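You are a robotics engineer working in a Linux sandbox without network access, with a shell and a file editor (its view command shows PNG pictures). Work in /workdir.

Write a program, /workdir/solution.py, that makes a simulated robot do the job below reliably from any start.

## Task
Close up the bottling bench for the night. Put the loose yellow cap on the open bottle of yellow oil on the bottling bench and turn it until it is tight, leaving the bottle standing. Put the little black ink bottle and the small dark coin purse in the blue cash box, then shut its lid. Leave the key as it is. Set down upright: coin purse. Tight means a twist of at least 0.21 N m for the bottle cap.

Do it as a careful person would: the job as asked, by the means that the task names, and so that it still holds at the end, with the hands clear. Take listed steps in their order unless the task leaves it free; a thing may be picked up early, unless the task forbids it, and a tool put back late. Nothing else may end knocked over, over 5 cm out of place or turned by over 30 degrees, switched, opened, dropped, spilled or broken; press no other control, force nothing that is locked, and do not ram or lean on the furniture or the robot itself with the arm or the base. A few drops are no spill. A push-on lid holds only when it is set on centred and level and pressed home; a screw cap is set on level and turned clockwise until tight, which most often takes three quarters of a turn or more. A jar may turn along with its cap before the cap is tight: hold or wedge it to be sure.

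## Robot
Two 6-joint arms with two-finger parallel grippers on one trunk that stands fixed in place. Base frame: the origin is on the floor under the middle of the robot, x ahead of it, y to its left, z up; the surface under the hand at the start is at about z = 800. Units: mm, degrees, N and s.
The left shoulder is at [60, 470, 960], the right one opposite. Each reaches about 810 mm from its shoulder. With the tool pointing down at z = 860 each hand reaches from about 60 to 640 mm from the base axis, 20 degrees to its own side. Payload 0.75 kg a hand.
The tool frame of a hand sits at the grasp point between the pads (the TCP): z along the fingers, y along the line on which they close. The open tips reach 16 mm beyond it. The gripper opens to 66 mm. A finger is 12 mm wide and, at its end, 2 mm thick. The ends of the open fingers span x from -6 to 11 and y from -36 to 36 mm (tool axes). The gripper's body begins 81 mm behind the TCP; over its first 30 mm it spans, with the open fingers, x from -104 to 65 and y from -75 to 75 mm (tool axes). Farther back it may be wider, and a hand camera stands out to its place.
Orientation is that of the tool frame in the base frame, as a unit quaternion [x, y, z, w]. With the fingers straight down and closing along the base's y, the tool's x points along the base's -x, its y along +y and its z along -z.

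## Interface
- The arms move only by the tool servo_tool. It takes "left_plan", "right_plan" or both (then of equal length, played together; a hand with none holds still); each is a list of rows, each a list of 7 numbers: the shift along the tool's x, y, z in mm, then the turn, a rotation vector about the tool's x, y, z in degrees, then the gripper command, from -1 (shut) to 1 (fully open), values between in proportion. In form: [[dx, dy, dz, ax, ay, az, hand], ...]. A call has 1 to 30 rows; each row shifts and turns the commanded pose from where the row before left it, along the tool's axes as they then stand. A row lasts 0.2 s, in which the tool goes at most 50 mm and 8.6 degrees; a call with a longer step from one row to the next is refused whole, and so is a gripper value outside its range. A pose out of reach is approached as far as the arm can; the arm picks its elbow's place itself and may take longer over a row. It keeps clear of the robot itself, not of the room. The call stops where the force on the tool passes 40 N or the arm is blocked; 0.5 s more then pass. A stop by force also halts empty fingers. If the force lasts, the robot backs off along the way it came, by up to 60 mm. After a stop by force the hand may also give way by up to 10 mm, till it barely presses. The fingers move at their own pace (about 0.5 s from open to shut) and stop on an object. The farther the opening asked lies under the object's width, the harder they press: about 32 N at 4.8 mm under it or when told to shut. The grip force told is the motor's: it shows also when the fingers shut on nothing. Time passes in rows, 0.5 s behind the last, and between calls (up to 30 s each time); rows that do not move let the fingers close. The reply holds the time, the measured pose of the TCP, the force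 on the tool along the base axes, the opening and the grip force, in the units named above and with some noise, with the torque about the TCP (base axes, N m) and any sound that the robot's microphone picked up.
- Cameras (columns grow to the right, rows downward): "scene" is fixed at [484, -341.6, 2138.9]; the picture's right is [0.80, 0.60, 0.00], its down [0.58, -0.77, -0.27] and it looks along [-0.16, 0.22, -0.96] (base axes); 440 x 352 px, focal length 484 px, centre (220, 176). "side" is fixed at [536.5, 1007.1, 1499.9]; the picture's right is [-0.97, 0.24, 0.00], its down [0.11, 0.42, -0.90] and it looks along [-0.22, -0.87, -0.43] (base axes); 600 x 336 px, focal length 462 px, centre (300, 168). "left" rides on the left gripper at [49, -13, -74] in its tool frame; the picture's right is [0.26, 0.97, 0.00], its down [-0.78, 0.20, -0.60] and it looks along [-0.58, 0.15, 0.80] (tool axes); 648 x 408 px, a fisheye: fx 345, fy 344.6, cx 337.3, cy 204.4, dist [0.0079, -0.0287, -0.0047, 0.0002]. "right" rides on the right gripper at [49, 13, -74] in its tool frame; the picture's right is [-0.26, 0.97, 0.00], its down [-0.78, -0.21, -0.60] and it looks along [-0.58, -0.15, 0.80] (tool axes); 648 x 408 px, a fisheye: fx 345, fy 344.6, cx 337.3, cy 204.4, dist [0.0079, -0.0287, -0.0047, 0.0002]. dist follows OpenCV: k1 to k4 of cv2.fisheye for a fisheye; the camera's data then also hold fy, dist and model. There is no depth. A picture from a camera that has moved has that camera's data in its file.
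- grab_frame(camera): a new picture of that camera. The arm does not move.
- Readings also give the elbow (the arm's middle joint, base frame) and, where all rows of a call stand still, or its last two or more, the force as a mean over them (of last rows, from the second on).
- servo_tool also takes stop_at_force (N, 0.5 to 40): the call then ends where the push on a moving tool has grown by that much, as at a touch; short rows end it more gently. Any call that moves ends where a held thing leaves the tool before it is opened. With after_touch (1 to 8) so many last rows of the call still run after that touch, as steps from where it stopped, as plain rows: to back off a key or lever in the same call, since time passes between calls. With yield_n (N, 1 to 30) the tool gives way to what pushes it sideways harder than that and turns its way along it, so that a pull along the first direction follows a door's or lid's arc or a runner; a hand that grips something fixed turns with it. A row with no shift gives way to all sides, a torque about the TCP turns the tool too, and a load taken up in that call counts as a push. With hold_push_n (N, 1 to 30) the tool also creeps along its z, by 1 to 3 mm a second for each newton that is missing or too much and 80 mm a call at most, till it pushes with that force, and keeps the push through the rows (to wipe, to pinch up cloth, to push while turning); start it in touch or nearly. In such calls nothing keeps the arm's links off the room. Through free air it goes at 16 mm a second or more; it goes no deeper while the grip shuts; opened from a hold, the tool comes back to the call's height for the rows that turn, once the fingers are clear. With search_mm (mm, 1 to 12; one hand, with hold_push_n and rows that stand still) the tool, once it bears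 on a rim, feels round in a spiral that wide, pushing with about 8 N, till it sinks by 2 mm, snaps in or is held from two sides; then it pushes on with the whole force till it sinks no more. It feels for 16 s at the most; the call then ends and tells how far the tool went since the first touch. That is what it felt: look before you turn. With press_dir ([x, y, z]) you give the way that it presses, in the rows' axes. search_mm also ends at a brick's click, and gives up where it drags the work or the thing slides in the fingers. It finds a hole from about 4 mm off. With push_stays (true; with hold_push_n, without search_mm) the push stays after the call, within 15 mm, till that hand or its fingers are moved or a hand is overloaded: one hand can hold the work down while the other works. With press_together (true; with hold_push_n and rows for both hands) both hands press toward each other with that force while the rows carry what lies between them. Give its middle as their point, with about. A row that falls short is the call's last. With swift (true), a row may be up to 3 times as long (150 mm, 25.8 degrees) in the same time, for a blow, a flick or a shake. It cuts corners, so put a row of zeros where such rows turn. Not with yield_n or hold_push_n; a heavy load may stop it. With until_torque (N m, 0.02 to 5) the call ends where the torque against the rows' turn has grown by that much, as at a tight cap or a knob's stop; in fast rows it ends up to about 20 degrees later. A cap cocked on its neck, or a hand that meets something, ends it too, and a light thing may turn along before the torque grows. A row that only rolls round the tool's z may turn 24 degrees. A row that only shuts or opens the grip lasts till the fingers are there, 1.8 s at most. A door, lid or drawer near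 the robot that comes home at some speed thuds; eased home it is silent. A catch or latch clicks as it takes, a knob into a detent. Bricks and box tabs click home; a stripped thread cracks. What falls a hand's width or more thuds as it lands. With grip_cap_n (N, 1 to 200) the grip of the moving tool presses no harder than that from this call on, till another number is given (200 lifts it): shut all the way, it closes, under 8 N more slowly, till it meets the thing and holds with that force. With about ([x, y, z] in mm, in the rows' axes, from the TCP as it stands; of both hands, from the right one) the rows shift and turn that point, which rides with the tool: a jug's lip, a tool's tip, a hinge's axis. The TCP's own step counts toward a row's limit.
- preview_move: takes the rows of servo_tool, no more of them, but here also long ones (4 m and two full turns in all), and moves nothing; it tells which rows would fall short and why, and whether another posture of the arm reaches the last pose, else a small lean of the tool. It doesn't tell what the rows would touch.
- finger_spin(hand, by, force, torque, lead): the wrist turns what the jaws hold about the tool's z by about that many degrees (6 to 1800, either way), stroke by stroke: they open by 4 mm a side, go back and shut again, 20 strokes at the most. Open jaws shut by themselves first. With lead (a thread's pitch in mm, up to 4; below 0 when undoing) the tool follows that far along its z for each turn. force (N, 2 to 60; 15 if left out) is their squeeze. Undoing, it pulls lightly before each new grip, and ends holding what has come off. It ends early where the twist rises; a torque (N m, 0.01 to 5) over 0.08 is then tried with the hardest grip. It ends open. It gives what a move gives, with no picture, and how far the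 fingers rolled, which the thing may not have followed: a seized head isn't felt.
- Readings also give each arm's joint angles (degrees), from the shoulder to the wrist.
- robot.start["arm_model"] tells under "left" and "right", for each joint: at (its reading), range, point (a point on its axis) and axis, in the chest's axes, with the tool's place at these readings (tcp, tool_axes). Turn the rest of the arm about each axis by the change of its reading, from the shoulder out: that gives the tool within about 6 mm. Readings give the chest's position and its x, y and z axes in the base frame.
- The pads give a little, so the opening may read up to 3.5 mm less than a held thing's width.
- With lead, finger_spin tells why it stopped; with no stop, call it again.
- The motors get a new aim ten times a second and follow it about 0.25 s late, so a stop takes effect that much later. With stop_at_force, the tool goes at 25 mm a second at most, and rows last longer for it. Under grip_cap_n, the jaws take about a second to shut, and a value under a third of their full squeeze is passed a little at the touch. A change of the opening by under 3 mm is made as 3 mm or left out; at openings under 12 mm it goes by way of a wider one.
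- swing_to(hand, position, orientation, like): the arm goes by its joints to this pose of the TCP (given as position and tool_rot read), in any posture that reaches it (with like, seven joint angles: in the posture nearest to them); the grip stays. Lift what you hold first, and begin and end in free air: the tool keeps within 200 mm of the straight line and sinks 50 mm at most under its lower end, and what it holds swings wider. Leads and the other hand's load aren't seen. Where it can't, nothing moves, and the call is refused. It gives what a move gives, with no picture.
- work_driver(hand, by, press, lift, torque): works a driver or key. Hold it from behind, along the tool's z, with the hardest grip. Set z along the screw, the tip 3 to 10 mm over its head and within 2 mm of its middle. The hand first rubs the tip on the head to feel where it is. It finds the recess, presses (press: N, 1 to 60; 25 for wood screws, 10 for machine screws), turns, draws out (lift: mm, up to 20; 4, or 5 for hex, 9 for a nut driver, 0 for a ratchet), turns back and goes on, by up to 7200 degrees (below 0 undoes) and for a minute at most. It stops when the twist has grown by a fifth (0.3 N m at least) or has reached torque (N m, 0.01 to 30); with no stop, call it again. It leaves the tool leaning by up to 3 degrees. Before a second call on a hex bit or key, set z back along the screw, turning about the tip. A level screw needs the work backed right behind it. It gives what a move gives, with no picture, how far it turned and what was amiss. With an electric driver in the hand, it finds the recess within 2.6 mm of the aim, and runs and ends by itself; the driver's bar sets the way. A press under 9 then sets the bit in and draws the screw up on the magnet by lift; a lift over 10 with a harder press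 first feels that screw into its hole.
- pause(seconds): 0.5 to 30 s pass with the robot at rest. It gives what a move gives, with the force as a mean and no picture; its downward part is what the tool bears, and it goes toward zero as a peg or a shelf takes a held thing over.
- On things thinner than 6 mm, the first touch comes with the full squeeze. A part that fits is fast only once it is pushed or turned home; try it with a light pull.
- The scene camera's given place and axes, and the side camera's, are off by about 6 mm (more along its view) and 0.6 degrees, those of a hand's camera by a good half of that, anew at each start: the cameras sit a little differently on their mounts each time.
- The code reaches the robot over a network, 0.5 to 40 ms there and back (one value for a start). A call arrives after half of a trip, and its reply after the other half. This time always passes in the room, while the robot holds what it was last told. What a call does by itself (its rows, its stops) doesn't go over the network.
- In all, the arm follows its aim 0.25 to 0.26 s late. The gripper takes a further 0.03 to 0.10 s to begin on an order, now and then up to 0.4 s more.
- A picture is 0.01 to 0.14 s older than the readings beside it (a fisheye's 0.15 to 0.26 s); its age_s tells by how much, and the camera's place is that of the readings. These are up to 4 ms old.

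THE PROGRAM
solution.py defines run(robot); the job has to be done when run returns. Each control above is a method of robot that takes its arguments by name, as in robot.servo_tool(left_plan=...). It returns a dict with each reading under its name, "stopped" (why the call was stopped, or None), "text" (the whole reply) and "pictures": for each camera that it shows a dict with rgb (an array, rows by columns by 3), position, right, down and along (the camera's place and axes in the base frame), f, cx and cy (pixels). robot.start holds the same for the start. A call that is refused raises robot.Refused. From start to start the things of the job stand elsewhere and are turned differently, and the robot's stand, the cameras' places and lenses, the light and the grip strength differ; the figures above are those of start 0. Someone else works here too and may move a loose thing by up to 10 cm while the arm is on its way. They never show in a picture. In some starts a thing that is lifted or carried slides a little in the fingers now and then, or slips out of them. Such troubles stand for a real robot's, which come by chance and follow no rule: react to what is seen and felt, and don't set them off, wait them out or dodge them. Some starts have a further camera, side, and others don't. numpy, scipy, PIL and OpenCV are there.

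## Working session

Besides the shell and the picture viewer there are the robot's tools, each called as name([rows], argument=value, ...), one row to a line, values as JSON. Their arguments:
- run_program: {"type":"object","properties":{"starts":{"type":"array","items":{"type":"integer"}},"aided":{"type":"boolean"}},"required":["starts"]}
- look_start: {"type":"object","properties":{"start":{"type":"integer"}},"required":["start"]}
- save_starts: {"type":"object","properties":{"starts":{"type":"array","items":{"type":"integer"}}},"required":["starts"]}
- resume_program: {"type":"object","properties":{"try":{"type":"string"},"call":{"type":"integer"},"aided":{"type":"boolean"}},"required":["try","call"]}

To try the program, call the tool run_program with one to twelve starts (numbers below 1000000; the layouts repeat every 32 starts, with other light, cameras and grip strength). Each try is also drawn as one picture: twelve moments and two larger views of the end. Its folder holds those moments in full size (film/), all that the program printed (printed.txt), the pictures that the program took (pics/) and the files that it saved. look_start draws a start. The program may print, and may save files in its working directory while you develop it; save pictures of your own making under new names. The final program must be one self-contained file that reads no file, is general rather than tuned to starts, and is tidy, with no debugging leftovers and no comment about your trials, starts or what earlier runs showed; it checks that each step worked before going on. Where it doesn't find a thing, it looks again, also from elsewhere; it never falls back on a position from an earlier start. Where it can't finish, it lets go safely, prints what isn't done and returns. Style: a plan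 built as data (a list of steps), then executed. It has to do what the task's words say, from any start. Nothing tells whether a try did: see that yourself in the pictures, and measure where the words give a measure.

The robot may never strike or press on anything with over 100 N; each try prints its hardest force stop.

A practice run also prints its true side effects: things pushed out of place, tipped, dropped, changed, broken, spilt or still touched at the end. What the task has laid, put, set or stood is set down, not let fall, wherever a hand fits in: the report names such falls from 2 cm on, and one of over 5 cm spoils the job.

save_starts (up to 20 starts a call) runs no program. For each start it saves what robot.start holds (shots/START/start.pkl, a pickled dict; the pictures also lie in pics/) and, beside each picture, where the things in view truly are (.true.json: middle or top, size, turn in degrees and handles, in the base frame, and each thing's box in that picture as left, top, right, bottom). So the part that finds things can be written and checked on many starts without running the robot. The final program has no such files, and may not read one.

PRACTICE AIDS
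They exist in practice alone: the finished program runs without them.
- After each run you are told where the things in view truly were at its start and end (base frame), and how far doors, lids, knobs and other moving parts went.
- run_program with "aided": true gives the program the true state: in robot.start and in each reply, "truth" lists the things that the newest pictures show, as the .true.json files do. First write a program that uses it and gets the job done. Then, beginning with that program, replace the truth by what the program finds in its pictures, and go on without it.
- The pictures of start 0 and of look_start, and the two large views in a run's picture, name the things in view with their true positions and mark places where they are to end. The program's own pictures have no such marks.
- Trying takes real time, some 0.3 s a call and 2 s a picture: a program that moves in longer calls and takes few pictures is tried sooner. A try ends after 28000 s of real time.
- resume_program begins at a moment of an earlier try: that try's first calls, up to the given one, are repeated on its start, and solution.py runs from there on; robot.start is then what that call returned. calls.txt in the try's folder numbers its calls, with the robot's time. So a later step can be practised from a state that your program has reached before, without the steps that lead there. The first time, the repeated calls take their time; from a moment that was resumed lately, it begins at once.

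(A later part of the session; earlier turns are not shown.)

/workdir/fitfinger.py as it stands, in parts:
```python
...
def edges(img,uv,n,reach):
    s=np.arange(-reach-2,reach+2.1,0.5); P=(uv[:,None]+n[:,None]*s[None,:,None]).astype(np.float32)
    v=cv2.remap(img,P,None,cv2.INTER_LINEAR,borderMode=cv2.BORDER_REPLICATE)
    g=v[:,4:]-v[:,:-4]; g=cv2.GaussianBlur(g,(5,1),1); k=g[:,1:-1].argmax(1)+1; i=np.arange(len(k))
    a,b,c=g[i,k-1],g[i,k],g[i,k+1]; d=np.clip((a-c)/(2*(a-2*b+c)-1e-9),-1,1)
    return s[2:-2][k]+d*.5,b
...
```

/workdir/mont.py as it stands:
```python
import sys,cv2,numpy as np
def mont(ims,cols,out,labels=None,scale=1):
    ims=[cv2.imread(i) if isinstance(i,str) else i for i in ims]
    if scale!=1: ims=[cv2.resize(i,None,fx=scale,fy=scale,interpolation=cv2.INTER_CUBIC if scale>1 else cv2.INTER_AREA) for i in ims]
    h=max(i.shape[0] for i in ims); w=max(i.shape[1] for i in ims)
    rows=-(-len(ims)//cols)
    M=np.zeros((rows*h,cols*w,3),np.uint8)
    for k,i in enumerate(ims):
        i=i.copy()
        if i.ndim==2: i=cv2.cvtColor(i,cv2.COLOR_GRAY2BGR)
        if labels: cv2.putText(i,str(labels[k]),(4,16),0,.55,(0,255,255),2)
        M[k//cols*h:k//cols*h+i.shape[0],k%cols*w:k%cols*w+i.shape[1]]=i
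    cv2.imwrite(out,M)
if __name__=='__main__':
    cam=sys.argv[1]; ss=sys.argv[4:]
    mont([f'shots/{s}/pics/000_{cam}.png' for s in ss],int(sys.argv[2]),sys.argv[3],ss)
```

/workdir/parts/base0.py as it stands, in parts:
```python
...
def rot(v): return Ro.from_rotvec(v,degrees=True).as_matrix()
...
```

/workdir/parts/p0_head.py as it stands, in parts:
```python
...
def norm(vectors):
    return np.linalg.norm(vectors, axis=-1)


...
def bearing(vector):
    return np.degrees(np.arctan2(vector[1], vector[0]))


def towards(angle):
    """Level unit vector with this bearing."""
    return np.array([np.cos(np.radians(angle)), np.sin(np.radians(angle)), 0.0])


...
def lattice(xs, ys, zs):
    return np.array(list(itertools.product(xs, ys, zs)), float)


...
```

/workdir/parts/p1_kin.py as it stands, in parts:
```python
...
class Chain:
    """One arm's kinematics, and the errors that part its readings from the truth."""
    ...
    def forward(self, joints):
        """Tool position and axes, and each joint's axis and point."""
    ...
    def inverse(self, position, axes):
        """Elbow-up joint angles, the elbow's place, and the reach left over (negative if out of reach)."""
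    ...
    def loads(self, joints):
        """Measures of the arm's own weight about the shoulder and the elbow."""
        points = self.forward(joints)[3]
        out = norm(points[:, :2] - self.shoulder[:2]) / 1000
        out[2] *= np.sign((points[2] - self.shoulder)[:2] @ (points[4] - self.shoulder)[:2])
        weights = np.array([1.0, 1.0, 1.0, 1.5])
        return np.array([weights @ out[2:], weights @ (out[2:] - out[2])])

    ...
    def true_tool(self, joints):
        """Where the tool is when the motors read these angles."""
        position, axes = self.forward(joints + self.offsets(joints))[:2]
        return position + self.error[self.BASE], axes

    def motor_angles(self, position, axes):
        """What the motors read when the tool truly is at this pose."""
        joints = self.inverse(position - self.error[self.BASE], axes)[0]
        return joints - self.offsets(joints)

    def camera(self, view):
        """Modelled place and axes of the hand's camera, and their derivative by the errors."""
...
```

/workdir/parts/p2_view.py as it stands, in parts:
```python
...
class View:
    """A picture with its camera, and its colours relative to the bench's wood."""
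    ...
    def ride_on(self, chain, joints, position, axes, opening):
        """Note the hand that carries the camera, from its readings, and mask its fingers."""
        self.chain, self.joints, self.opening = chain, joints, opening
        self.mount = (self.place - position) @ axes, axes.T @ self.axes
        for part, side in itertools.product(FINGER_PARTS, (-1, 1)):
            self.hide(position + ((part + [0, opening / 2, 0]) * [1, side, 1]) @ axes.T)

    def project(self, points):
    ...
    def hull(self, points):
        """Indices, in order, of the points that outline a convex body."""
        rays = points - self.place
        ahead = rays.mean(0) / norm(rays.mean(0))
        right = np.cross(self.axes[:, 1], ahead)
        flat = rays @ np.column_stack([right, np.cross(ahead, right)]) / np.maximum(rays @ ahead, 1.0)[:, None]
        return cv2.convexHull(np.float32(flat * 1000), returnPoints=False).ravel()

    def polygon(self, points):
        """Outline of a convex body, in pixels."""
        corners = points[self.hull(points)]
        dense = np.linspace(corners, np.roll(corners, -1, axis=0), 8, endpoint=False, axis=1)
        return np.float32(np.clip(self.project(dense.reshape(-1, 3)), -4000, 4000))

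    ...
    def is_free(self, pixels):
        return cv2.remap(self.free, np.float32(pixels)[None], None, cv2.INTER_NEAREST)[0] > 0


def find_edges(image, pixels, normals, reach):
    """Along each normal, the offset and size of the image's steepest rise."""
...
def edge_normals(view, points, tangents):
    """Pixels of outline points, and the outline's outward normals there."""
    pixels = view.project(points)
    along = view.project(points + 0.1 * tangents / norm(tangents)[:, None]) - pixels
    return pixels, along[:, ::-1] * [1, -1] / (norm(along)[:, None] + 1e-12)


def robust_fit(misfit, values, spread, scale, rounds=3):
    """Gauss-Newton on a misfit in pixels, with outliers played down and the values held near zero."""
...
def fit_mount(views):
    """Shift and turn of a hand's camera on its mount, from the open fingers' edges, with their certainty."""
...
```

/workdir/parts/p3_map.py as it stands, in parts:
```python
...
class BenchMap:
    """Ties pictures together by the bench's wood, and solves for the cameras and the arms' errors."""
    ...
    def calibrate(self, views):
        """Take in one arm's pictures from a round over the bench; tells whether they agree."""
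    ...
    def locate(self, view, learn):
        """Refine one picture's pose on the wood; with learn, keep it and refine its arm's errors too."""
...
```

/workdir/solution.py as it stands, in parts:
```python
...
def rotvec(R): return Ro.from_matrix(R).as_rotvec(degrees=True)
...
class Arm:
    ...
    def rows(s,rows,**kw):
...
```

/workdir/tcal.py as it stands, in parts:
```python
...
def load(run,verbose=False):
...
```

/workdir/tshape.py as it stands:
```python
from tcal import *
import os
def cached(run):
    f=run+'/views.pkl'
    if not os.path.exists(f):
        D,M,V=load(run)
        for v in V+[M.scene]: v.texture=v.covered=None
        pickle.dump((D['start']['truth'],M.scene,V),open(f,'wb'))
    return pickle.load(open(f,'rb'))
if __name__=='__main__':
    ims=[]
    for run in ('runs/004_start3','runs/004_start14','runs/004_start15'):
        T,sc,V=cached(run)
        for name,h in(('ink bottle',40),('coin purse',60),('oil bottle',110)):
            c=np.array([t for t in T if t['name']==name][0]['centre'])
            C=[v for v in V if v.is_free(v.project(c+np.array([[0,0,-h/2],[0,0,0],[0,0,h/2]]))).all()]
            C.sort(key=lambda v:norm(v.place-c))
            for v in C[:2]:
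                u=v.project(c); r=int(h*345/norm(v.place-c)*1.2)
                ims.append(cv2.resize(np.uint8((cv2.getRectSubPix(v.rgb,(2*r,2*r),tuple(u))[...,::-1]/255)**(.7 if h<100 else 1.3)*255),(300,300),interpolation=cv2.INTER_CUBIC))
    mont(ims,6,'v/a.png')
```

View /workdir/v/a.png

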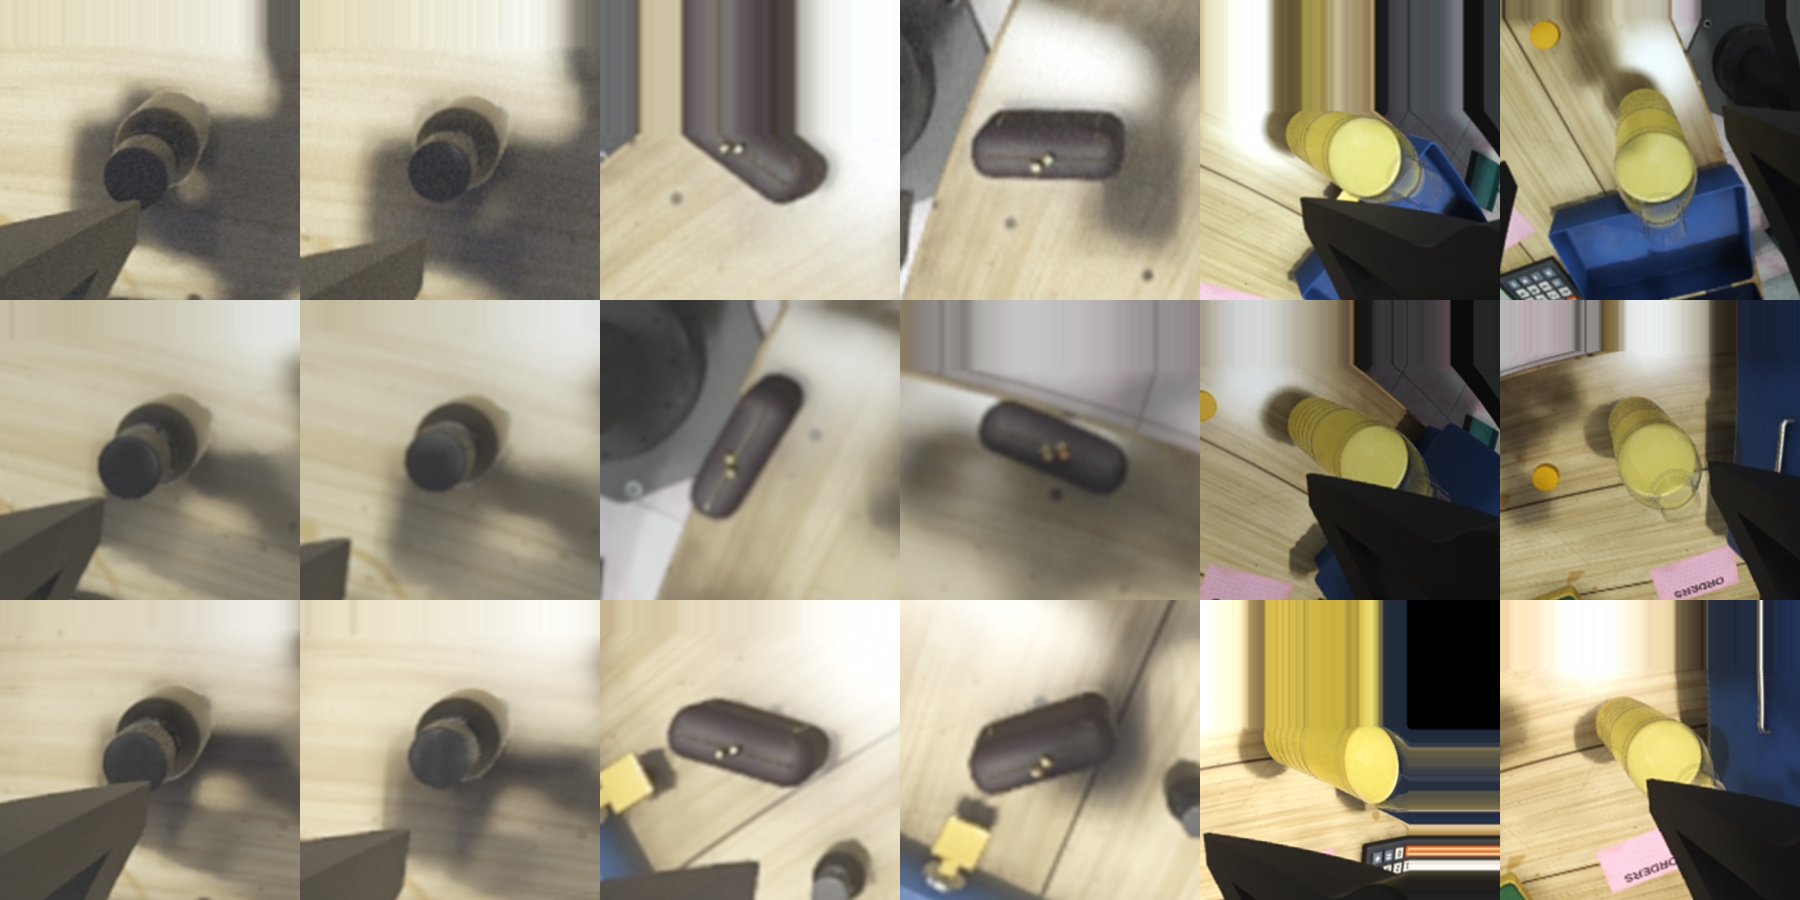

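```bash
cd /workdir; cat > parts/p4a.py <<'E'
# ---------------------------------------------------------------- outlines

def rings(*circles, count=40):
    """Points on level circles, each given as (radius, height)."""
    angles = np.linspace(0, 2 * np.pi, count, endpoint=False)
    return np.vstack([np.column_stack([r * np.cos(angles), r * np.sin(angles), np.full(count, z)]) for r, z in circles])


def rounded_box(low, high, radius):
    """Points on the corners of a box with rounded edges."""
    spokes = lattice([0, 1], [0, 1], [0, 1])[1:]
    middle, half = (np.array(high) + low) / 2, (np.array(high) - low) / 2
    corner = half - radius + radius * spokes / norm(spokes)[:, None]
    return np.vstack([middle + corner * signs for signs in lattice([-1, 1], [-1, 1], [-1, 1])])


def colour_mask(view, colour):
    red, blue, bright = view.red, view.blue, view.bright
    if colour == "yellow":
        return (blue < -0.4) & (red > 0.01) & (bright > -1.1)
    if colour == "oil":
        return (blue + 3 * red < -0.17) & (blue < -0.08) & (abs(red) < 0.13) & (bright > -0.9)
    if colour == "blue":
        return (blue - red > 0.6) & (blue > 0.42)
    return (bright < -0.85) & (blue - red < 0.5) & (red > -0.2)


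def edge_image(view, colour):
    """An image whose values rise from a thing of this colour to what surrounds it."""
    red, green, blue = np.moveaxis(view.rgb, 2, 0)
    if colour == "yellow":
        return blue - 0.6 * red - 0.1 * green
    if colour == "oil":
        return blue - 0.95 * green
    if colour == "blue":
        return 1.2 * red - blue
    return np.maximum(green, 2 * blue - red)


def trace_outline(view, parts):
    """Evenly spread spots on the visible outline of convex parts: two corner indices and a share each."""
    points, polygons = np.vstack(parts), [view.polygon(part) for part in parts]
    spacing = max(2.0, sum(cv2.arcLength(polygon, True) for polygon in polygons) / 160)
    spots, offset = [], 0
    for part, own in zip(parts, polygons):
        first = view.hull(part) + offset
        second, offset = np.roll(first, -1), offset + len(part)
        ends = np.r_[0, np.cumsum(norm(view.project(points[second]) - view.project(points[first])) + 1e-6)]
        where = np.interp(np.arange(spacing / 2, ends[-1], spacing), ends, np.arange(len(ends)))
        first, second, share = first[np.int32(where)], second[np.int32(where)], where % 1
        pixels = view.project(points[first] + (points[second] - points[first]) * share[:, None])
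        spots += [spot for *spot, pixel in zip(first, second, share, pixels)
                  if all(cv2.pointPolygonTest(other, tuple(pixel), True) < -2 for other in polygons if other is not own)]
    return [np.array(column) for column in zip(*spots)]


def fit_outline(views, colour, build, spread, reaches):
    """Values for which the outline of build(values), a list of convex parts, lies on the pictures' edges.

    Also gives the share of the visible outline that found its edge.
    """
    values, support = np.zeros(len(spread)), 0.0
    images = [edge_image(view, colour) for view in views]
    for reach in reaches:
        parts, sightings = build(values), []
        points = np.vstack(parts)
        for view, image in zip(views, images):
            outline = trace_outline(view, parts) if view.is_free(view.project(points)).any() else []
            if not outline:
                continue
            first, second, share = outline
            tangents = points[second] - points[first]
            pixels, normals = edge_normals(view, points[first] + tangents * share[:, None], tangents)
            span = np.clip(round(reach * view.focal[0] / norm(points.mean(0) - view.place)), 2, 30)
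            offsets, rises = find_edges(image, pixels, normals, span)
            found = pixels + normals * offsets[:, None]
            visible = view.is_free(pixels) & view.is_free(found - 2 * normals) & view.is_free(found + 2 * normals)
            weights = visible * np.clip((rises - 3) / 12, 0, 1) * 2 / max(span, 3)
            sightings.append((view, first, second, share[:, None], found, normals * weights[:, None], visible))
        if not sightings:
            break

        def misfit(guess):
            moved = np.vstack(build(guess))
            return np.concatenate([((view.project(moved[a] + (moved[b] - moved[a]) * share) - found) * normals).sum(1)
                                   for view, a, b, share, found, normals, _ in sightings])

        values = robust_fit(misfit, values, np.array(spread, float), 1.2)[0]
        strong = np.concatenate([norm(sighting[5]) > 0 for sighting in sightings])
        support = (strong & (abs(misfit(values)) < 1)).sum() / max(sum(s[6].sum() for s in sightings), 10)
    return values, support


E
cat > tdims.py <<'E'
from tshape import *
exec(open('parts/p4a.py').read())
ims=[]
for run in ('runs/004_start3','runs/004_start14','runs/004_start15'):
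    T,sc,V=cached(run); T={t['name']:t for t in T if 'centre' in t}
    def at(n): return np.r_[T[n]['centre'][:2],800]
    def oil(x): return [at('oil bottle')+[x[0],x[1],0]+rings((28+x[2],4+x[3]),(28+x[4],145+x[5]))]
    def cap(x): return [at('bottle cap')+[x[0],x[1],0]+rings((15.5+x[2],0),(15.5+x[3],15+x[4]))]
    def ink(x): return [at('ink bottle')+[x[0],x[1],0]+r for r in(rings((13.5+x[2],0),(13.5+x[3],28+x[4])),rings((9+x[5],30),(9+x[5],51+x[6])))]
    def purse(x): return [at('coin purse')+[x[0],x[1],0]+rounded_box([-35-x[3],-13-x[4],0],[35+x[3],13+x[4],57+x[5]],10+x[6])@rot([0,0,T['coin purse']['yaw']+x[2]]).T]
    def box(x):
        R=rot([0,0,T['cash box']['yaw']+x[2]]); body=rounded_box([-125-x[3],-84-x[4],0],[125+x[3],84+x[4],55+x[5]],5+x[9])
        lid=rounded_box([-125-x[3],-170-x[6],0],[125+x[3],-2,25+x[7]],7+x[10])@rot([-76-x[8],0,0]).T+[0,86,55]
        return [at('cash box')+[x[0],x[1],0]+p@R.T for p in(body,lid)]
    for n,f,c,k in(('oil bottle',oil,'oil',6),('bottle cap',cap,'yellow',5),('ink bottle',ink,'dark',7),('coin purse',purse,'dark',7),('cash box',box,'blue',11)):
        t0=time.time(); W=[v for v in V if (v.place[1]<0)==(c in('oil','yellow')) or c=='blue']
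        x,s=fit_outline(W,c,f,[10]*k,(12,8,5,3,2,2)); print(n,x,round(s,2),round(time.time()-t0,1))
        for v in sorted([v for v in W if v.is_free(v.project(np.vstack(f(x)))).mean()>.5],key=lambda v:norm(v.place-at(n)))[1:2]:
            im=cv2.resize(np.uint8(v.rgb[...,::-1]),None,fx=3,fy=3,interpolation=cv2.INTER_CUBIC)
            for p in f(x): cv2.polylines(im,[np.int32((v.polygon(p)*3+1)*16)],True,(0,0,255),1,cv2.LINE_AA,4)
            u=v.project(np.vstack(f(x)))*3; r=int(min(np.ptp(u,axis=0).max()*1.3,1200)); ims.append(cv2.resize(cv2.getRectSubPix(im,(r,r),tuple((u.min(0)+u.max(0))/2)),(330,330),interpolation=cv2.INTER_AREA))
mont(ims,5,'v/a.png')
E
python3 tdims.py
```

```text
oil bottle [-0.5   0.71  3.2   8.12  3.3   1.9 ] 0.75 0.2
bottle cap [ 0.26 -1.79  0.05  0.32 -2.06] 0.83 0.2
ink bottle [-1.17  2.27 -0.92 -0.58 -2.11 -0.31 -0.07] 0.97 0.4
coin purse [-0.86  2.44 -0.04 -0.59 -0.46 -0.79 -0.62] 0.99 0.2
cash box [-0.75  1.05  0.41  0.08 -1.95  1.32  0.91  3.37  0.22 -3.03 -1.3 ] 0.8 1.0
oil bottle [-2.04  0.38  1.41  5.63  2.5   3.07] 0.7 0.3
bottle cap [-1.59  5.08 -0.09  0.28 -1.3 ] 0.78 0.2
ink bottle [-2.68  1.54 -1.2  -0.62 -1.83 -0.27 -0.12] 0.97 0.3
coin purse [-2.53  0.88  0.28 -0.77 -0.6  -0.02 -0.49] 0.98 0.2
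cash box [-1.71  2.18  0.78 -0.52 -2.49 -0.35  0.37  4.03 -0.21 -4.73 -1.85] 0.76 0.9
oil bottle [ 3.18  3.92  6.97  4.39  3.76 -5.9 ] 0.6 0.3
bottle cap [ 2.3  -2.21  0.03  0.25 -1.34] 0.77 0.3
ink bottle [-4.14  2.13 -0.99 -0.55 -2.02 -0.34  0.42] 0.93 0.4
coin purse [-3.91  1.65  0.12 -0.54 -0.54 -0.71 -0.72] 0.96 0.2
cash box [-3.69  1.07 -0.02 -0.33 -2.51 -1.37 -0.35  4.67 -0.83 -5.56 -3.71] 0.73 1.0
```

View /workdir/v/a.png

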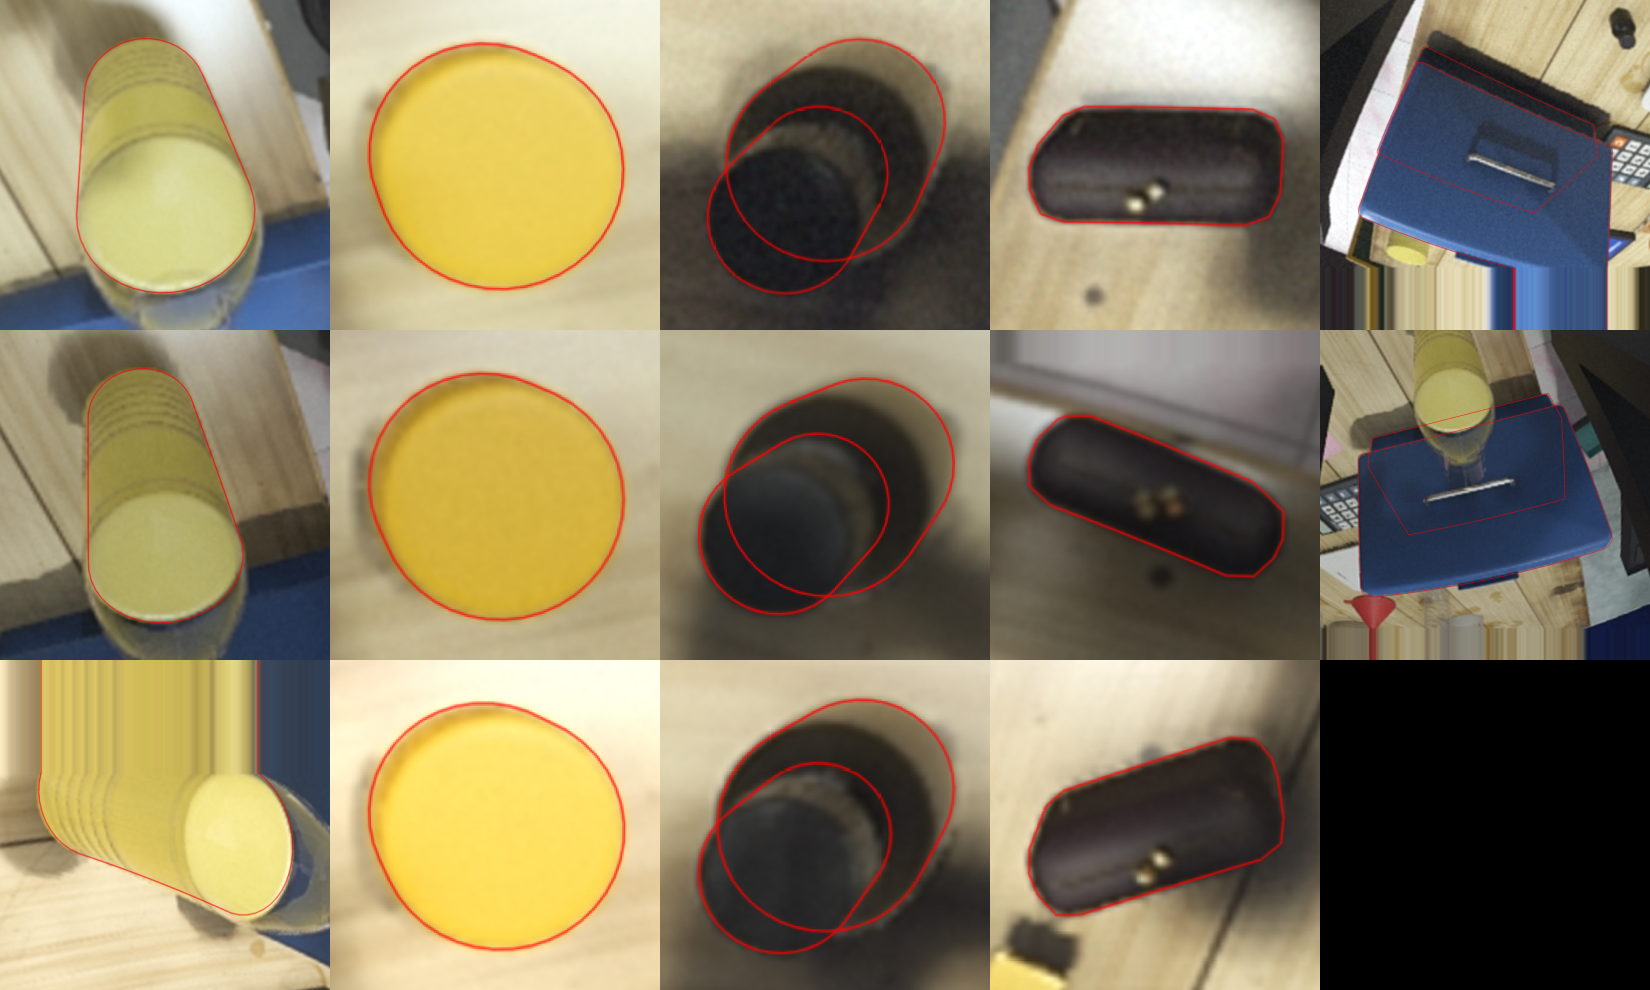

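```bash
cd /workdir; cat > parts/p5x.py <<'E'
import pickle, time
LOG=[]
def log(*a):
    with open('log.txt','a') as f: print(*[np.round(x,2) if isinstance(x,(np.ndarray,float)) else x for x in a],file=f)
np.set_printoptions(suppress=True,linewidth=200)
def tool_axes(yaw, lean=0.0):
    return rot([0, 0, yaw]) @ np.diag([-1.0, 1.0, -1.0]) @ rot([0, -lean, 0])
class Arm:
    def __init__(s,robot,side,start=None):
        s.robot=robot; s.side=side; s.r=robot.start; s.chain=Chain(start or robot.start,side); s.grip=1.0; s.aim=s.read()
    def get(s,n): return s.r[f'{s.side}_{n}']
    def read(s): return np.array(s.get('position'),float),Rotation.from_quat(s.get('tool_rot')).as_matrix()
    def joints(s): return s.chain.inverse(*s.read())[0]
    def tool(s): return s.chain.true_tool(s.joints())
    def send(s,rows,**kw):
        for i in range(0,len(rows),30):
            rr=[[float(x) for x in r] for r in rows[i:i+30]]
            s.r=s.robot.servo_tool(**{s.side+'_plan':rr},**kw)
            for r in rr: s.aim=s.aim[0]+s.aim[1]@r[:3],s.aim[1]@rot(r[3:6]); s.grip=r[6]
            if s.r['stopped']: log('STOPPED',s.r['stopped']); s.aim=s.read(); break
    def through(s,qs,rest=1,**kw):
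        p,R=s.aim; rows=[]
        for q in qs:
            p1,R1=s.chain.forward(q)[:2]; rows.append([*((p1-p)@R),*rotvec(R.T@R1),s.grip]); p,R=p1,R1
        s.send(rows+[[0]*6+[s.grip]]*rest,**kw)
    def go(s,p,R,step=30,trim=0,**kw):
        q1=s.chain.motor_angles(np.array(p,float),R)+trim; p1,R1=s.chain.forward(q1)[:2]; p0,R0=s.aim; w=rotvec(R0.T@R1)
        n=int(max(1,np.ceil(norm(p1-p0)/step),np.ceil(norm(w)/8)))
        s.through([s.chain.inverse(p0+(p1-p0)*k/n,R0@rot(w*k/n))[0] for k in range(1,n+1)],**kw)
    def fingers(s,w): s.grip=w/33-1; s.send([[0]*6+[s.grip]]*2)
    def look(s,tag=''):
        r=s.robot.grab_frame(camera=s.side); P=r['pictures'][s.side]; v=View(P); s.truth=r.get('truth')
        LOG.append(dict(tag=tag,cam=s.side,pic=P,r={k:x for k,x in s.r.items() if k!='pictures'},truth=s.truth))
        v.ride_on(s.chain,s.joints(),*s.read(),s.get('grip_width')); v.place,v.axes,_=s.chain.camera(v); v.entry=LOG[-1]; return v
    def show(s,tag):
        p,R=s.tool(); log(tag,s.r['clock'],'p',p,'z',R[:,2]*57.3,'yaw',bearing(-R[:,0]),'F',s.get('ft_force'),'T',s.get('ft_torque'),'w',s.get('grip_width'),s.get('finger_force'),[l for l in s.r['text'].split('\n') if not l.startswith(('left_','right_','clock','chest','right joints','left joints'))])
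def scene(robot,cam='scene'):
    r=robot.grab_frame(camera=cam); LOG.append(dict(tag='',cam=cam,pic=r['pictures'][cam],truth=r.get('truth'))); return View(r['pictures'][cam])
def tr(T,n): return [t for t in T if t['name']==n and 'centre' in t and not(n=='bottle cap' and t['centre'][1]>300)][0]
E
cat > parts/exp2.py <<'E'
def run(robot):
    try: main(robot)
    finally: pickle.dump(dict(start=robot.start,log=LOG),open('data.pkl','wb'))
def dither(a,q,amp=1.0,n=12):
    a.through([q+(-1)**k*amp*(1-k/n*.85)*np.array([.6,-1,1,1,1,.6]) for k in range(n)]+[q],rest=1)
def settle(a,p,R,n=4,tol=.7):
    q=a.chain.motor_angles(np.array(p,float),R); c=q.copy()
    for i in range(n):
        dither(a,c); e=a.joints()-q; log('  dith',e,a.tool()[0]-p,a.get('ft_force'))
        if norm(a.tool()[0]-p)<tol: break
        c=c-e
    return c-q
def main(robot):
    L,a=Arm(robot,'left'),Arm(robot,'right'); T=robot.start['truth']
    L.go([250,500,1160],tool_axes(0)); a.go([250,-500,1160],tool_axes(0))
    M=BenchMap(scene(robot),[a.chain,L.chain]); V=[]
    for p,yaw in[([330,-420,1150],0),([350,-300,1110],-40),([480,-320,1110],0),([420,-400,1110],70),([350,-300,1110],70),([330,-220,1130],10)]:
        a.go(p,tool_axes(yaw),rest=2); V.append(a.look('cal')); log('plain',a.joints()-a.chain.inverse(*a.aim)[0])
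    M.mounts[a.chain]=fit_mount(V); log(M.calibrate(V),a.chain.error)
    log(robot.preview_move(right_plan=[[-30,0,0,0,0,0,1],[-600,0,0,0,0,0,1]]))
    for p in([400,-330,1100],[500,-350,1050],[330,-400,950]):
        R=tool_axes(0); a.go(p,R); q=a.chain.motor_angles(np.array(p,float),R); c=q.copy()
        for i in range(5):
            e=a.joints()-q; log('  incr',e,a.tool()[0]-p,a.get('ft_force')); c=c-e; a.through([c])
        settle(a,p,R,4,0)
    c0=np.r_[tr(T,'bottle cap')['centre'][:2],800]; R=tool_axes(-30)
    CAP=rings((15.5,0),(15.6,14))
    def capfit(views,c0,re): x,s=fit_outline(views,'yellow',lambda x:[c0+[x[0],x[1],0]+CAP],[10,10],re); log('cap',x,s); return c0+[*x,0]
    c=capfit(V,c0,(10,5,3))
    a.go(c+[0,0,60],R); v=a.look('hover'); M.locate(v,True); c=capfit([v],c,(4,2,1))
    a.fingers(48); a.go(c+[0,0,38],R); t=settle(a,c+[0,0,38],R)
    a.go(c+[0,0,20],R,trim=t,step=6); settle(a,c+[0,0,20],R); v=a.look('at'); M.locate(v,False); capfit([v],c,(3,2,1)); a.show('at')
    a.fingers(0); a.show('shut'); a.look('shut')
    a.go(c+[0,0,290],R); a.show('up'); a.look('up'); scene(robot); log(tr(LOG[-1]['truth']+a.truth,'bottle cap'))
    b=np.r_[tr(T,'oil bottle')['centre'][:2],1024]
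    for off,yaw in(([-50,0,60],0),([-25,0,45],0),([0,0,30],0),([0,-25,45],90),([0,0,30],90)):
        a.go(b+off,tool_axes(yaw)); v=a.look('bottle'); M.locate(v,True); v.entry['pose']=v.place,v.axes; a.show('b')
    pickle.dump((a.chain.error,a.aim),open('state.pkl','wb'))
E
cat parts/{p0_head,p1_kin,p2_view,p3_map,p4a,p5x,exp2}.py > solution.py
```

```text
(no output)
```

run_program(starts=[14], aided=true)

```text
start 14: the program ran to its end; ended at 133 s after 75 calls; force stops 0; side effects: oil/cap is still touched; picture: runs/005_start14/film.png
truly, at the start (base frame, mm): oil bottle middle [378.0, -183.0, 912.0], turned -94.0 degrees; coin purse middle [307.0, 230.0, 832.0], turned -96.0 degrees; cash box top [416.0, 22.0, 804.0], turned 172.0 degrees; ink bottle middle [500.0, 230.0, 824.0], turned -90.0 degrees; cash box lid middle [405.0, -64.0, 945.0], turned to 76.0 degrees (shut 0.0, open 105.0); cash box key middle [424.0, 110.0, 830.0], turned to 90.0 degrees (shut 0.0, open 90.0); cash box middle [416.0, 21.0, 829.0], turned 172.0 degrees; lid middle [500.0, 230.0, 845.0], turned -90.0 degrees; bottle cap middle [420.0, -300.0, 807.0], turned -90.0 degrees
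truly, at the end (base frame, mm): oil bottle middle [378.0, -183.0, 912.0], turned -94.0 degrees; coin purse middle [307.0, 230.0, 832.0], turned -96.0 degrees; cash box top [416.0, 22.0, 804.0], turned 172.0 degrees; ink bottle middle [500.0, 230.0, 824.0], turned -90.0 degrees; cash box lid middle [405.0, -64.0, 945.0], turned to 76.0 degrees (shut 0.0, open 105.0); bottle cap middle [380.0, -188.0, 1045.0], turned 38.0 degrees; cash box middle [416.0, 21.0, 829.0], turned 172.0 degrees; index card middle [620.0, -130.0, 800.0], turned -81.0 degrees; plus key middle [592.0, -6.0, 817.0], slid to -0.0 (shut 0.0, open 2.0); cash box key middle [424.0, 110.0, 830.0], turned to 90.0 degrees (shut 0.0, open 90.0); sponge middle [630.0, -350.0, 816.0]; equals key middle [592.0, 18.0, 817.0], slid to -0.0 (shut 0.0, open 2.0); minus key middle [615.0, -6.0, 817.0], slid to -0.0 (shut 0.0, open 2.0); 3 key middle [615.0, 18.0, 817.0], slid to -0.0 (shut 0.0, open 2.0); 0 key middle [592.0, 42.0, 817.0], slid to -0.0 (shut 0.0, open 2.0); times key middle [639.0, -6.0, 817.0], slid to -0.0 (shut 0.0, open 2.0)
truly, parts that move: cash box lid turns from 0 (shut) to 105 (open) degrees: 76 at the start, 76 to 76 on the way, 76 at the end; cash box key turns from 0 (shut) to 90 (open) degrees: 90 at the start, 90 to 90 on the way, 90 at the end; ink pad lid turns from 0 (shut) to 150 (open) degrees: -0 at the start, -0 to -0 on the way, -0 at the end; plus key slides from 0 (shut) to 2 (open) mm: -0 at the start, -0 to -0 on the way, -0 at the end; kettle switch turns from 0 (shut) to 14 (open) degrees: 0 at the start, 0 to 0 on the way, 0 at the end; minus key slides from 0 (shut) to 2 (open) mm: -0 at the start, -0 to -0 on the way, -0 at the end; equals key slides from 0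 (shut) to 2 (open) mm: -0 at the start, -0 to -0 on the way, -0 at the end; times key slides from 0 (shut) to 2 (open) mm: -0 at the start, -0 to -0 on the way, -0 at the end
```

```bash
cd /workdir; cut -c1-420 runs/005_start14/log.txt; cat > showlog.py <<'E'
import sys,pickle
from mont import *
D=pickle.load(open(sys.argv[1]+'/data.pkl','rb'))
L=[(i,l) for i,l in enumerate(D['log']) if l['tag'] not in('cal','')]
if len(sys.argv)>2: L=eval('L['+sys.argv[2]+']')
mont([l['pic']['rgb'][...,::-1] for i,l in L],3,'v/a.png',[f"{i} {l['tag']}" for i,l in L])
E
python3 showlog.py runs/005_start14
```

```text
plain [-0.96 -0.41  0.85  1.03 -0.14 -0.82]
plain [-0.37 -0.72  0.58  0.67  0.25 -0.68]
plain [-0.22 -0.68  1.17  0.58 -0.32  0.03]
plain [-0.55  1.24  0.07  0.91  0.1  -0.07]
plain [-0.93  1.23 -0.65  0.86  0.31 -0.63]
plain [-0.33 -0.53  0.33  0.22 -0.1  -0.41]
True [-0.05  0.25 -0.51  1.73  1.02 -1.59 -0.03 -0.01  0.34  1.33  1.16  1.06 -0.69 -1.27  0.34 -0.42 -0.43]
{'stopped': None, 'text': 'right hand would fall short: row 2 (row 2: joint 5 at its end (1 is at the shoulder); short by 500.0 mm and 0.0 degrees; no clear posture reaches the last pose from here)', 'right hand would fall short': 'row 2 (row 2: joint 5 at its end (1 is at the shoulder); short by 500.0 mm and 0.0 degrees; no clear posture reaches the last pose from here)', 'truth': [{'name': 'oil bottle', 'centre': [
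  incr [-0.49  0.52 -0.42  1.04  0.16 -0.29] [ 1.49  1.05 -1.18] [6.7, 2.7, 6.4]
  incr [-0.24  0.49  0.01 -0.11  0.   -0.18] [ 1.68 -1.44 -3.18] [13.0, 4.1, 7.4]
  incr [ 0.1   0.18  0.29 -0.16 -0.07  0.16] [-0.24 -0.06 -2.69] [11.8, 4.0, 4.4]
  incr [ 0.05  0.16  0.3  -0.05 -0.1   0.13] [-0.24  0.04 -2.58] [3.7, 1.8, -2.9]
  incr [ 0.08  0.08  0.11 -0.05  0.17  0.14] [-0.85 -0.07 -1.08] [0.8, 0.7, -8.1]
  dith [-0.48 -0.13  0.35  0.74 -0.08 -0.32] [-0.81 -0.94 -1.  ] [-9.2, -4.6, -6.8]
  dith [-0.12 -0.02 -0.27 -0.07  0.03  0.17] [ 0.86 -0.76  1.49] [-2.8, -1.1, 0.7]
  dith [ 0.   -0.02  0.32  0.18 -0.3  -0.36] [-0.24  0.54 -1.57] [6.3, 1.7, 5.6]
  dith [-0.05  0.03 -0.1  -0.21  0.37  0.1 ] [-0.54 -1.36  0.3 ] [-5.1, -3.7, -4.5]
  incr [-0.4  -0.26  0.33  0.77  0.2  -0.19] [-1.97 -1.11  0.36] [-18.2, -4.7, -8.7]
  incr [-0.21 -0.24  0.36  0.21 -0.17 -0.26] [-0.68 -1.22 -0.02] [-11.6, -3.7, -3.4]
  incr [-0.03 -0.14  0.29  0.09 -0.16 -0.21] [-0.6  -0.13 -0.43] [-17.0, -4.8, -7.5]
  incr [ 0.02  0.16 -0.3   0.03 -0.1  -0.17] [1.29 0.56 0.25] [-17.9, -5.8, -7.5]
  incr [ 0.14  0.22 -0.33 -0.21  0.31  0.39] [ 0.08  0.36 -0.06] [-15.7, -4.5, -6.9]
  dith [-0.42  0.23  0.37  0.95 -0.14 -0.07] [-0.36 -0.21 -3.72] [1.9, -0.1, -0.9]
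  dith [ 0.04  0.23 -0.06 -0.02 -0.15 -0.26] [ 0.89  0.47 -1.54] [8.4, 0.6, 3.8]
  dith [-0.02  0.21 -0.09 -0.03  0.26  0.02] [-0.3  -0.43 -1.23] [-0.1, 0.2, -0.9]
  dith [-0.02  0.3  -0.15  0.05  0.09  0.14] [ 0.5   0.07 -1.63] [11.2, 2.8, 2.8]
  incr [ 0.08  1.03 -0.14  0.58 -0.1   0.15] [ 0.22  2.31 -4.32] [12.3, 4.5, 1.4]
  incr [-0.25 -0.31  0.17  0.54 -0.14 -0.64] [-0.58  0.32  0.66] [13.1, 3.8, 0.4]
  incr [-0.2  -0.28  0.13 -0.12  0.27 -0.32] [-1.31 -1.79  0.72] [2.4, -0.2, -1.9]
  incr [-0.18 -0.33  0.18 -0.07  0.02  0.02] [-0.81 -1.4   0.72] [1.6, 0.5, 0.7]
  incr [ 0.06 -0.35  0.2  -0.07  0.03  0.03] [-1.23 -0.31  0.72] [-3.7, -1.9, -0.6]
  dith [-0.37 -0.13  0.21  0.91  0.02 -0.67] [-1.55  0.74 -0.39] [-1.9, 0.0, 0.6]
  dith [0.06 0.11 0.03 0.02 0.08 0.12] [-0.62  0.2  -0.67] [-2.7, -0.4, -1.3]
  dith [ 0.14  0.04  0.04 -0.2  -0.17 -0.06] [ 0.27  0.08 -0.4 ] [0.3, -1.7, -1.3]
  dith [-0.03  0.08 -0.11 -0.04  0.02  0.05] [ 0.48 -0.2   0.12] [2.1, 0.1, -1.1]
cap [-1.54  6.12] 1.0
cap [-0.17 -0.27] 1.0
  dith [ 0.23 -0.12 -0.15  0.62  0.29 -0.05] [-1.32  3.07  1.45] [-0.6, -0.9, 1.1]
  dith [-0.23  0.11  0.18  0.18  0.04 -0.45] [-1.01 -1.65 -1.49] [-10.6, -3.5, 0.6]
  dith [ 0.04  0.12 -0.01 -0.   -0.11  0.04] [-0.02  0.32 -0.81] [-6.4, -3.4, -0.2]
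  dith [ 0.04  0.08  0.07 -0.32 -0.08  0.24] [-0.13 -0.69 -0.83] [-1.3, -0.5, 0.6]
  dith [ 0.09 -0.12 -0.12  0.92  0.04 -0.67] [-0.55  3.19  1.34] [-4.7, -1.9, 3.3]
  dith [-0.17  0.14  0.06  0.02 -0.11  0.14] [ 0.03 -1.16 -1.22] [-3.0, -1.1, 2.4]
  dith [-0.05  0.19 -0.06  0.12  0.21 -0.17] [-0.78 -0.34 -1.1 ] [-1.0, -1.4, 2.4]
  dith [ 0.38  0.18  0.18 -0.43 -0.11  0.62] [-1.91  0.78 -1.94] [0.2, -1.0, -0.2]
cap [-0.1  -0.63] 0.99
at 119.5 p [ 416.38 -293.37  818.06] z [ -0.08  -0.4  -57.3 ] yaw -29.98 F [0.2, -1.0, -0.2] T [-0.02, 0.2, -0.01] w 48.0 0.1 []
shut 120.8 p [ 416.08 -293.26  818.07] z [ -0.19  -0.37 -57.3 ] yaw -29.87 F [-5.7, -2.6, 0.0] T [0.1, -0.31, 0.03] w 30.0 24.3 []
up 123.4 p [ 417.76 -291.94 1081.29] z [ -1.56  -0.2  -57.28] yaw -29.86 F [-4.2, -2.0, -8.3] T [0.03, -0.32, 0.02] w 29.5 24.0 []
{'name': 'bottle cap', 'centre': [422.0, -299.0, 1071.0], 'size': [31.0, 31.0, 15.0], 'yaw': -86.0, 'tilt': 2, 'foot_top_z': [1063.0, 1079.0]}
b 125.2 p [ 329.3  -181.84 1079.32] z [ -0.84  -0.29 -57.29] yaw -0.73 F [3.2, 1.9, -1.0] T [-0.16, 0.27, -0.04] w 29.5 23.9 []
b 126.6 p [ 351.2  -182.71 1071.63] z [ -0.47   0.24 -57.3 ] yaw -0.3 F [-10.4, -10.2, -6.5] T [-0.16, 0.3, -0.05] w 29.5 24.1 []
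b 128.0 p [ 375.88 -183.32 1057.45] z [ -0.44   0.32 -57.3 ] yaw -0.24 F [-12.4, -9.9, -6.1] T [-0.18, 0.27, -0.03] w 29.5 23.7 []
b 131.6 p [ 380.14 -204.46 1060.61] z [ -0.86  -0.29 -57.29] yaw 89.66 F [13.2, 11.3, 4.7] T [0.16, -0.07, -0.07] w 29.5 23.9 []
b 132.9 p [ 377.74 -185.67 1055.91] z [ -0.24   0.1  -57.3 ] yaw 89.95 F [-11.4, -11.0, -6.6] T [-0.18, 0.1, 0.0] w 29.5 24.0 []
```

View /workdir/v/a.png

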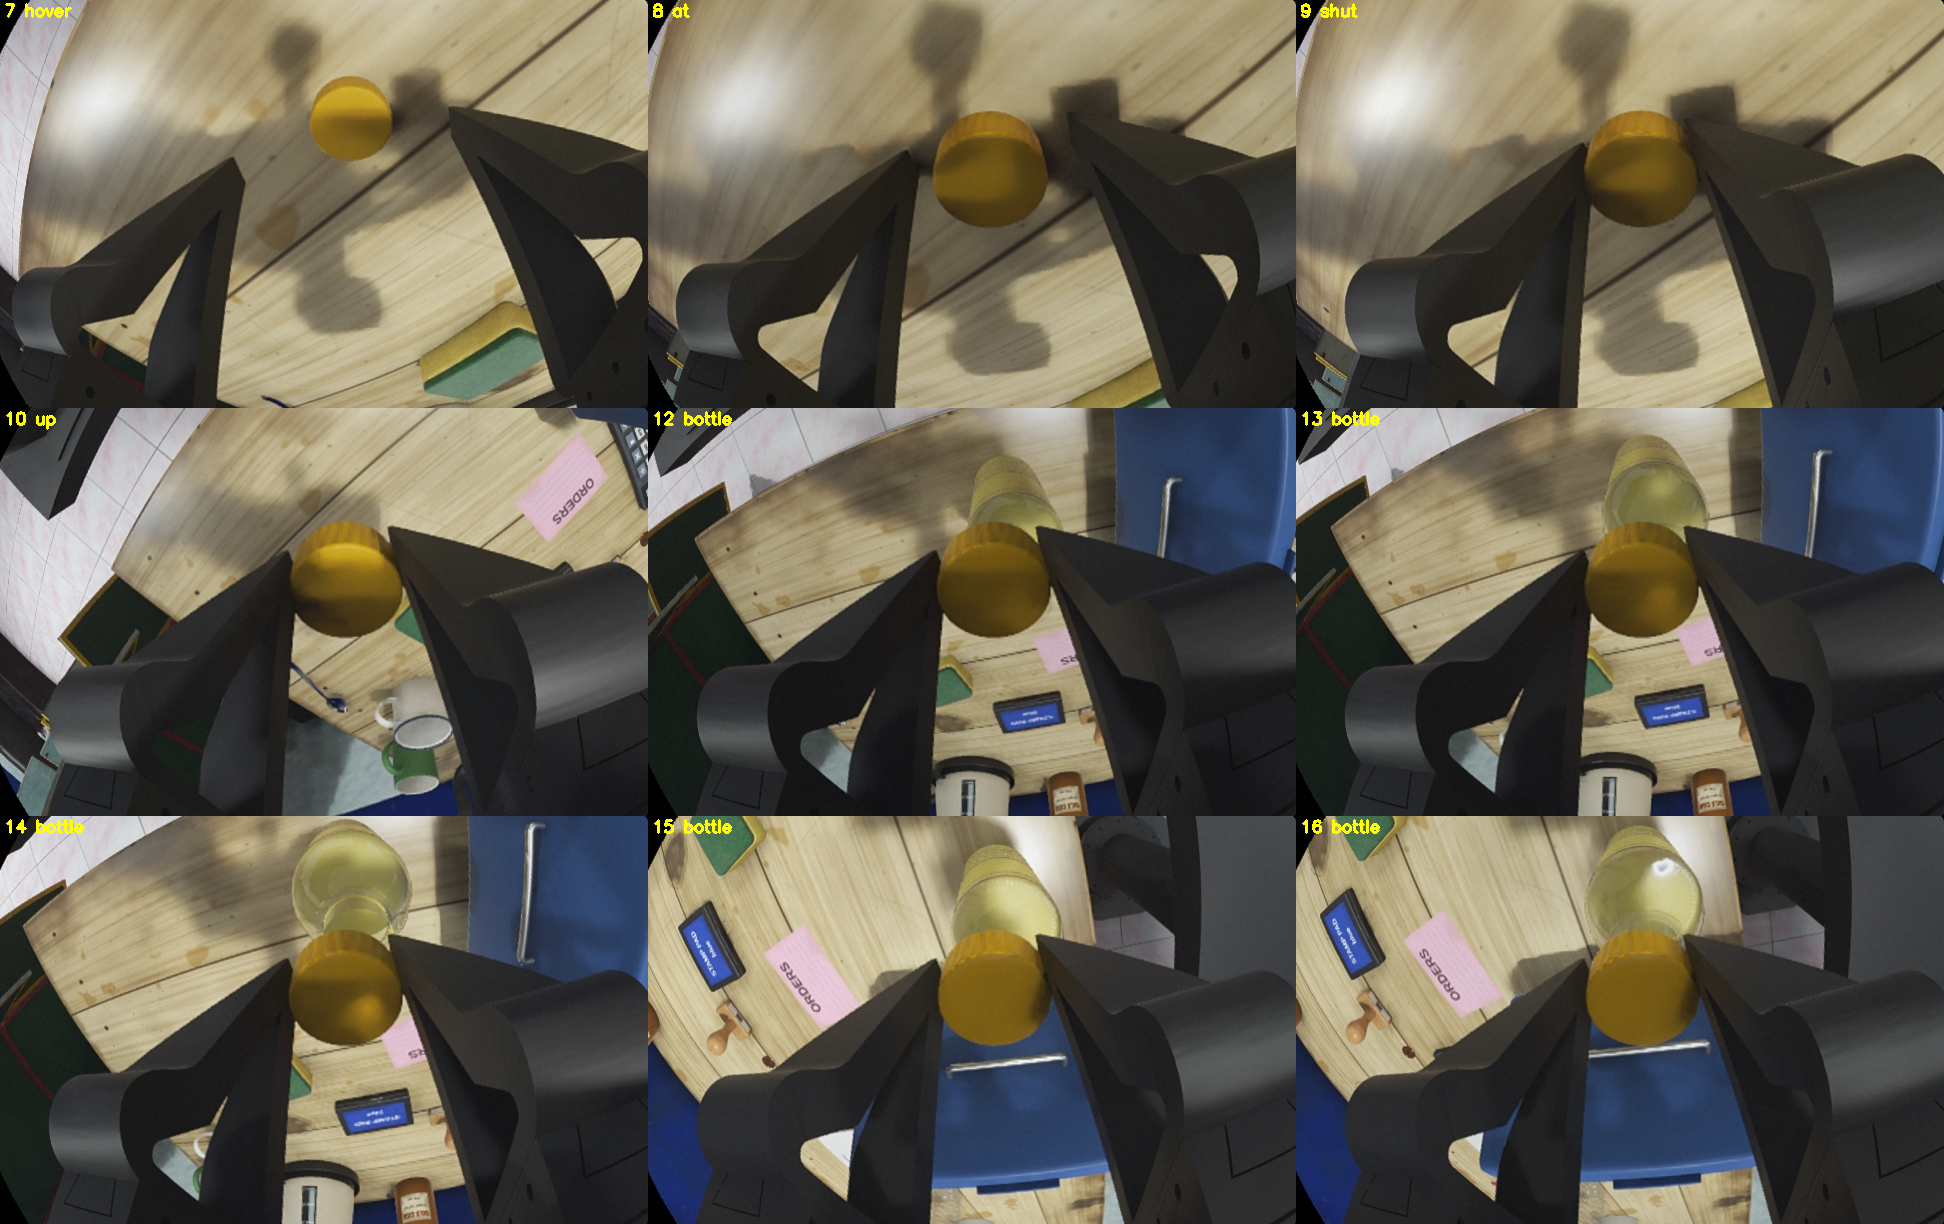

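```bash
cd /workdir; tail -3 runs/005_start14/calls.txt; cat > mkres.py <<'E'
import sys,pickle,base64
run=sys.argv[1]
st=pickle.load(open(run+'/data.pkl','rb'))['start']; st={k:v for k,v in st.items() if k!='pictures'}
S=pickle.load(open(run+'/state.pkl','rb'))
print("import base64\nSTART,STATE=pickle.loads(base64.b64decode(%r))"%base64.b64encode(pickle.dumps((st,S))))
E
python3 mkres.py runs/005_start14 > parts/res.py
cat > parts/exp3.py <<'E'
def run(robot):
    try: main(robot)
    finally: pickle.dump(dict(start=robot.start,log=LOG),open('data.pkl','wb'))
def settle(a,p,R,n=8,tol=.6):
    for i in range(n):
        p1,R1=a.tool(); e=p-p1; log('  settle',e)
        if norm(e[:2])<tol and abs(e[2])<2: break
        a.send([[*(e@a.aim[1]),*rotvec(R1.T@R),a.grip]])
def tt(a,tag):
    a.show(tag); T=a.r['truth']
    log('     ',*[(t['centre'],t['yaw'],t['tilt'],{k:v for k,v in t.items() if k not in('name','centre','yaw','tilt','size','foot_top_z')}) for t in(tr(T,'bottle cap'),tr(T,'oil bottle'))])
def main(robot):
    a=Arm(robot,'right',START); a.chain.error,a.aim=STATE; a.grip=-1; a.look('0')
    R=tool_axes(180); b=np.array([378-2.3,-183+4.5,1024])-2.2*towards(180)
    a.go(b+[0,0,40],R); settle(a,b+[0,0,25],R); tt(a,'above')
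    for k in range(5):
        a.send([[0,0,3,0,0,0,-1]]+[[0]*6+[-1]]*2); tt(a,'down')
    a.look('down')
    a.send([[0]*6+[-1]]*8,hold_push_n=6); tt(a,'push'); a.look('push')
    for k in range(10):
        a.send([[0,0,0,0,0,8,-1]]*4,hold_push_n=10,until_torque=0.3); tt(a,'turn')
    a.look('end'); scene(robot,'side')
E
cat parts/{p0_head,p1_kin,p2_view,p3_map,p4a,p5x,res,exp3}.py > solution.py
```

```text
73 131.6 s grab_frame
74 132.9 s servo_tool
75 132.9 s grab_frame
```

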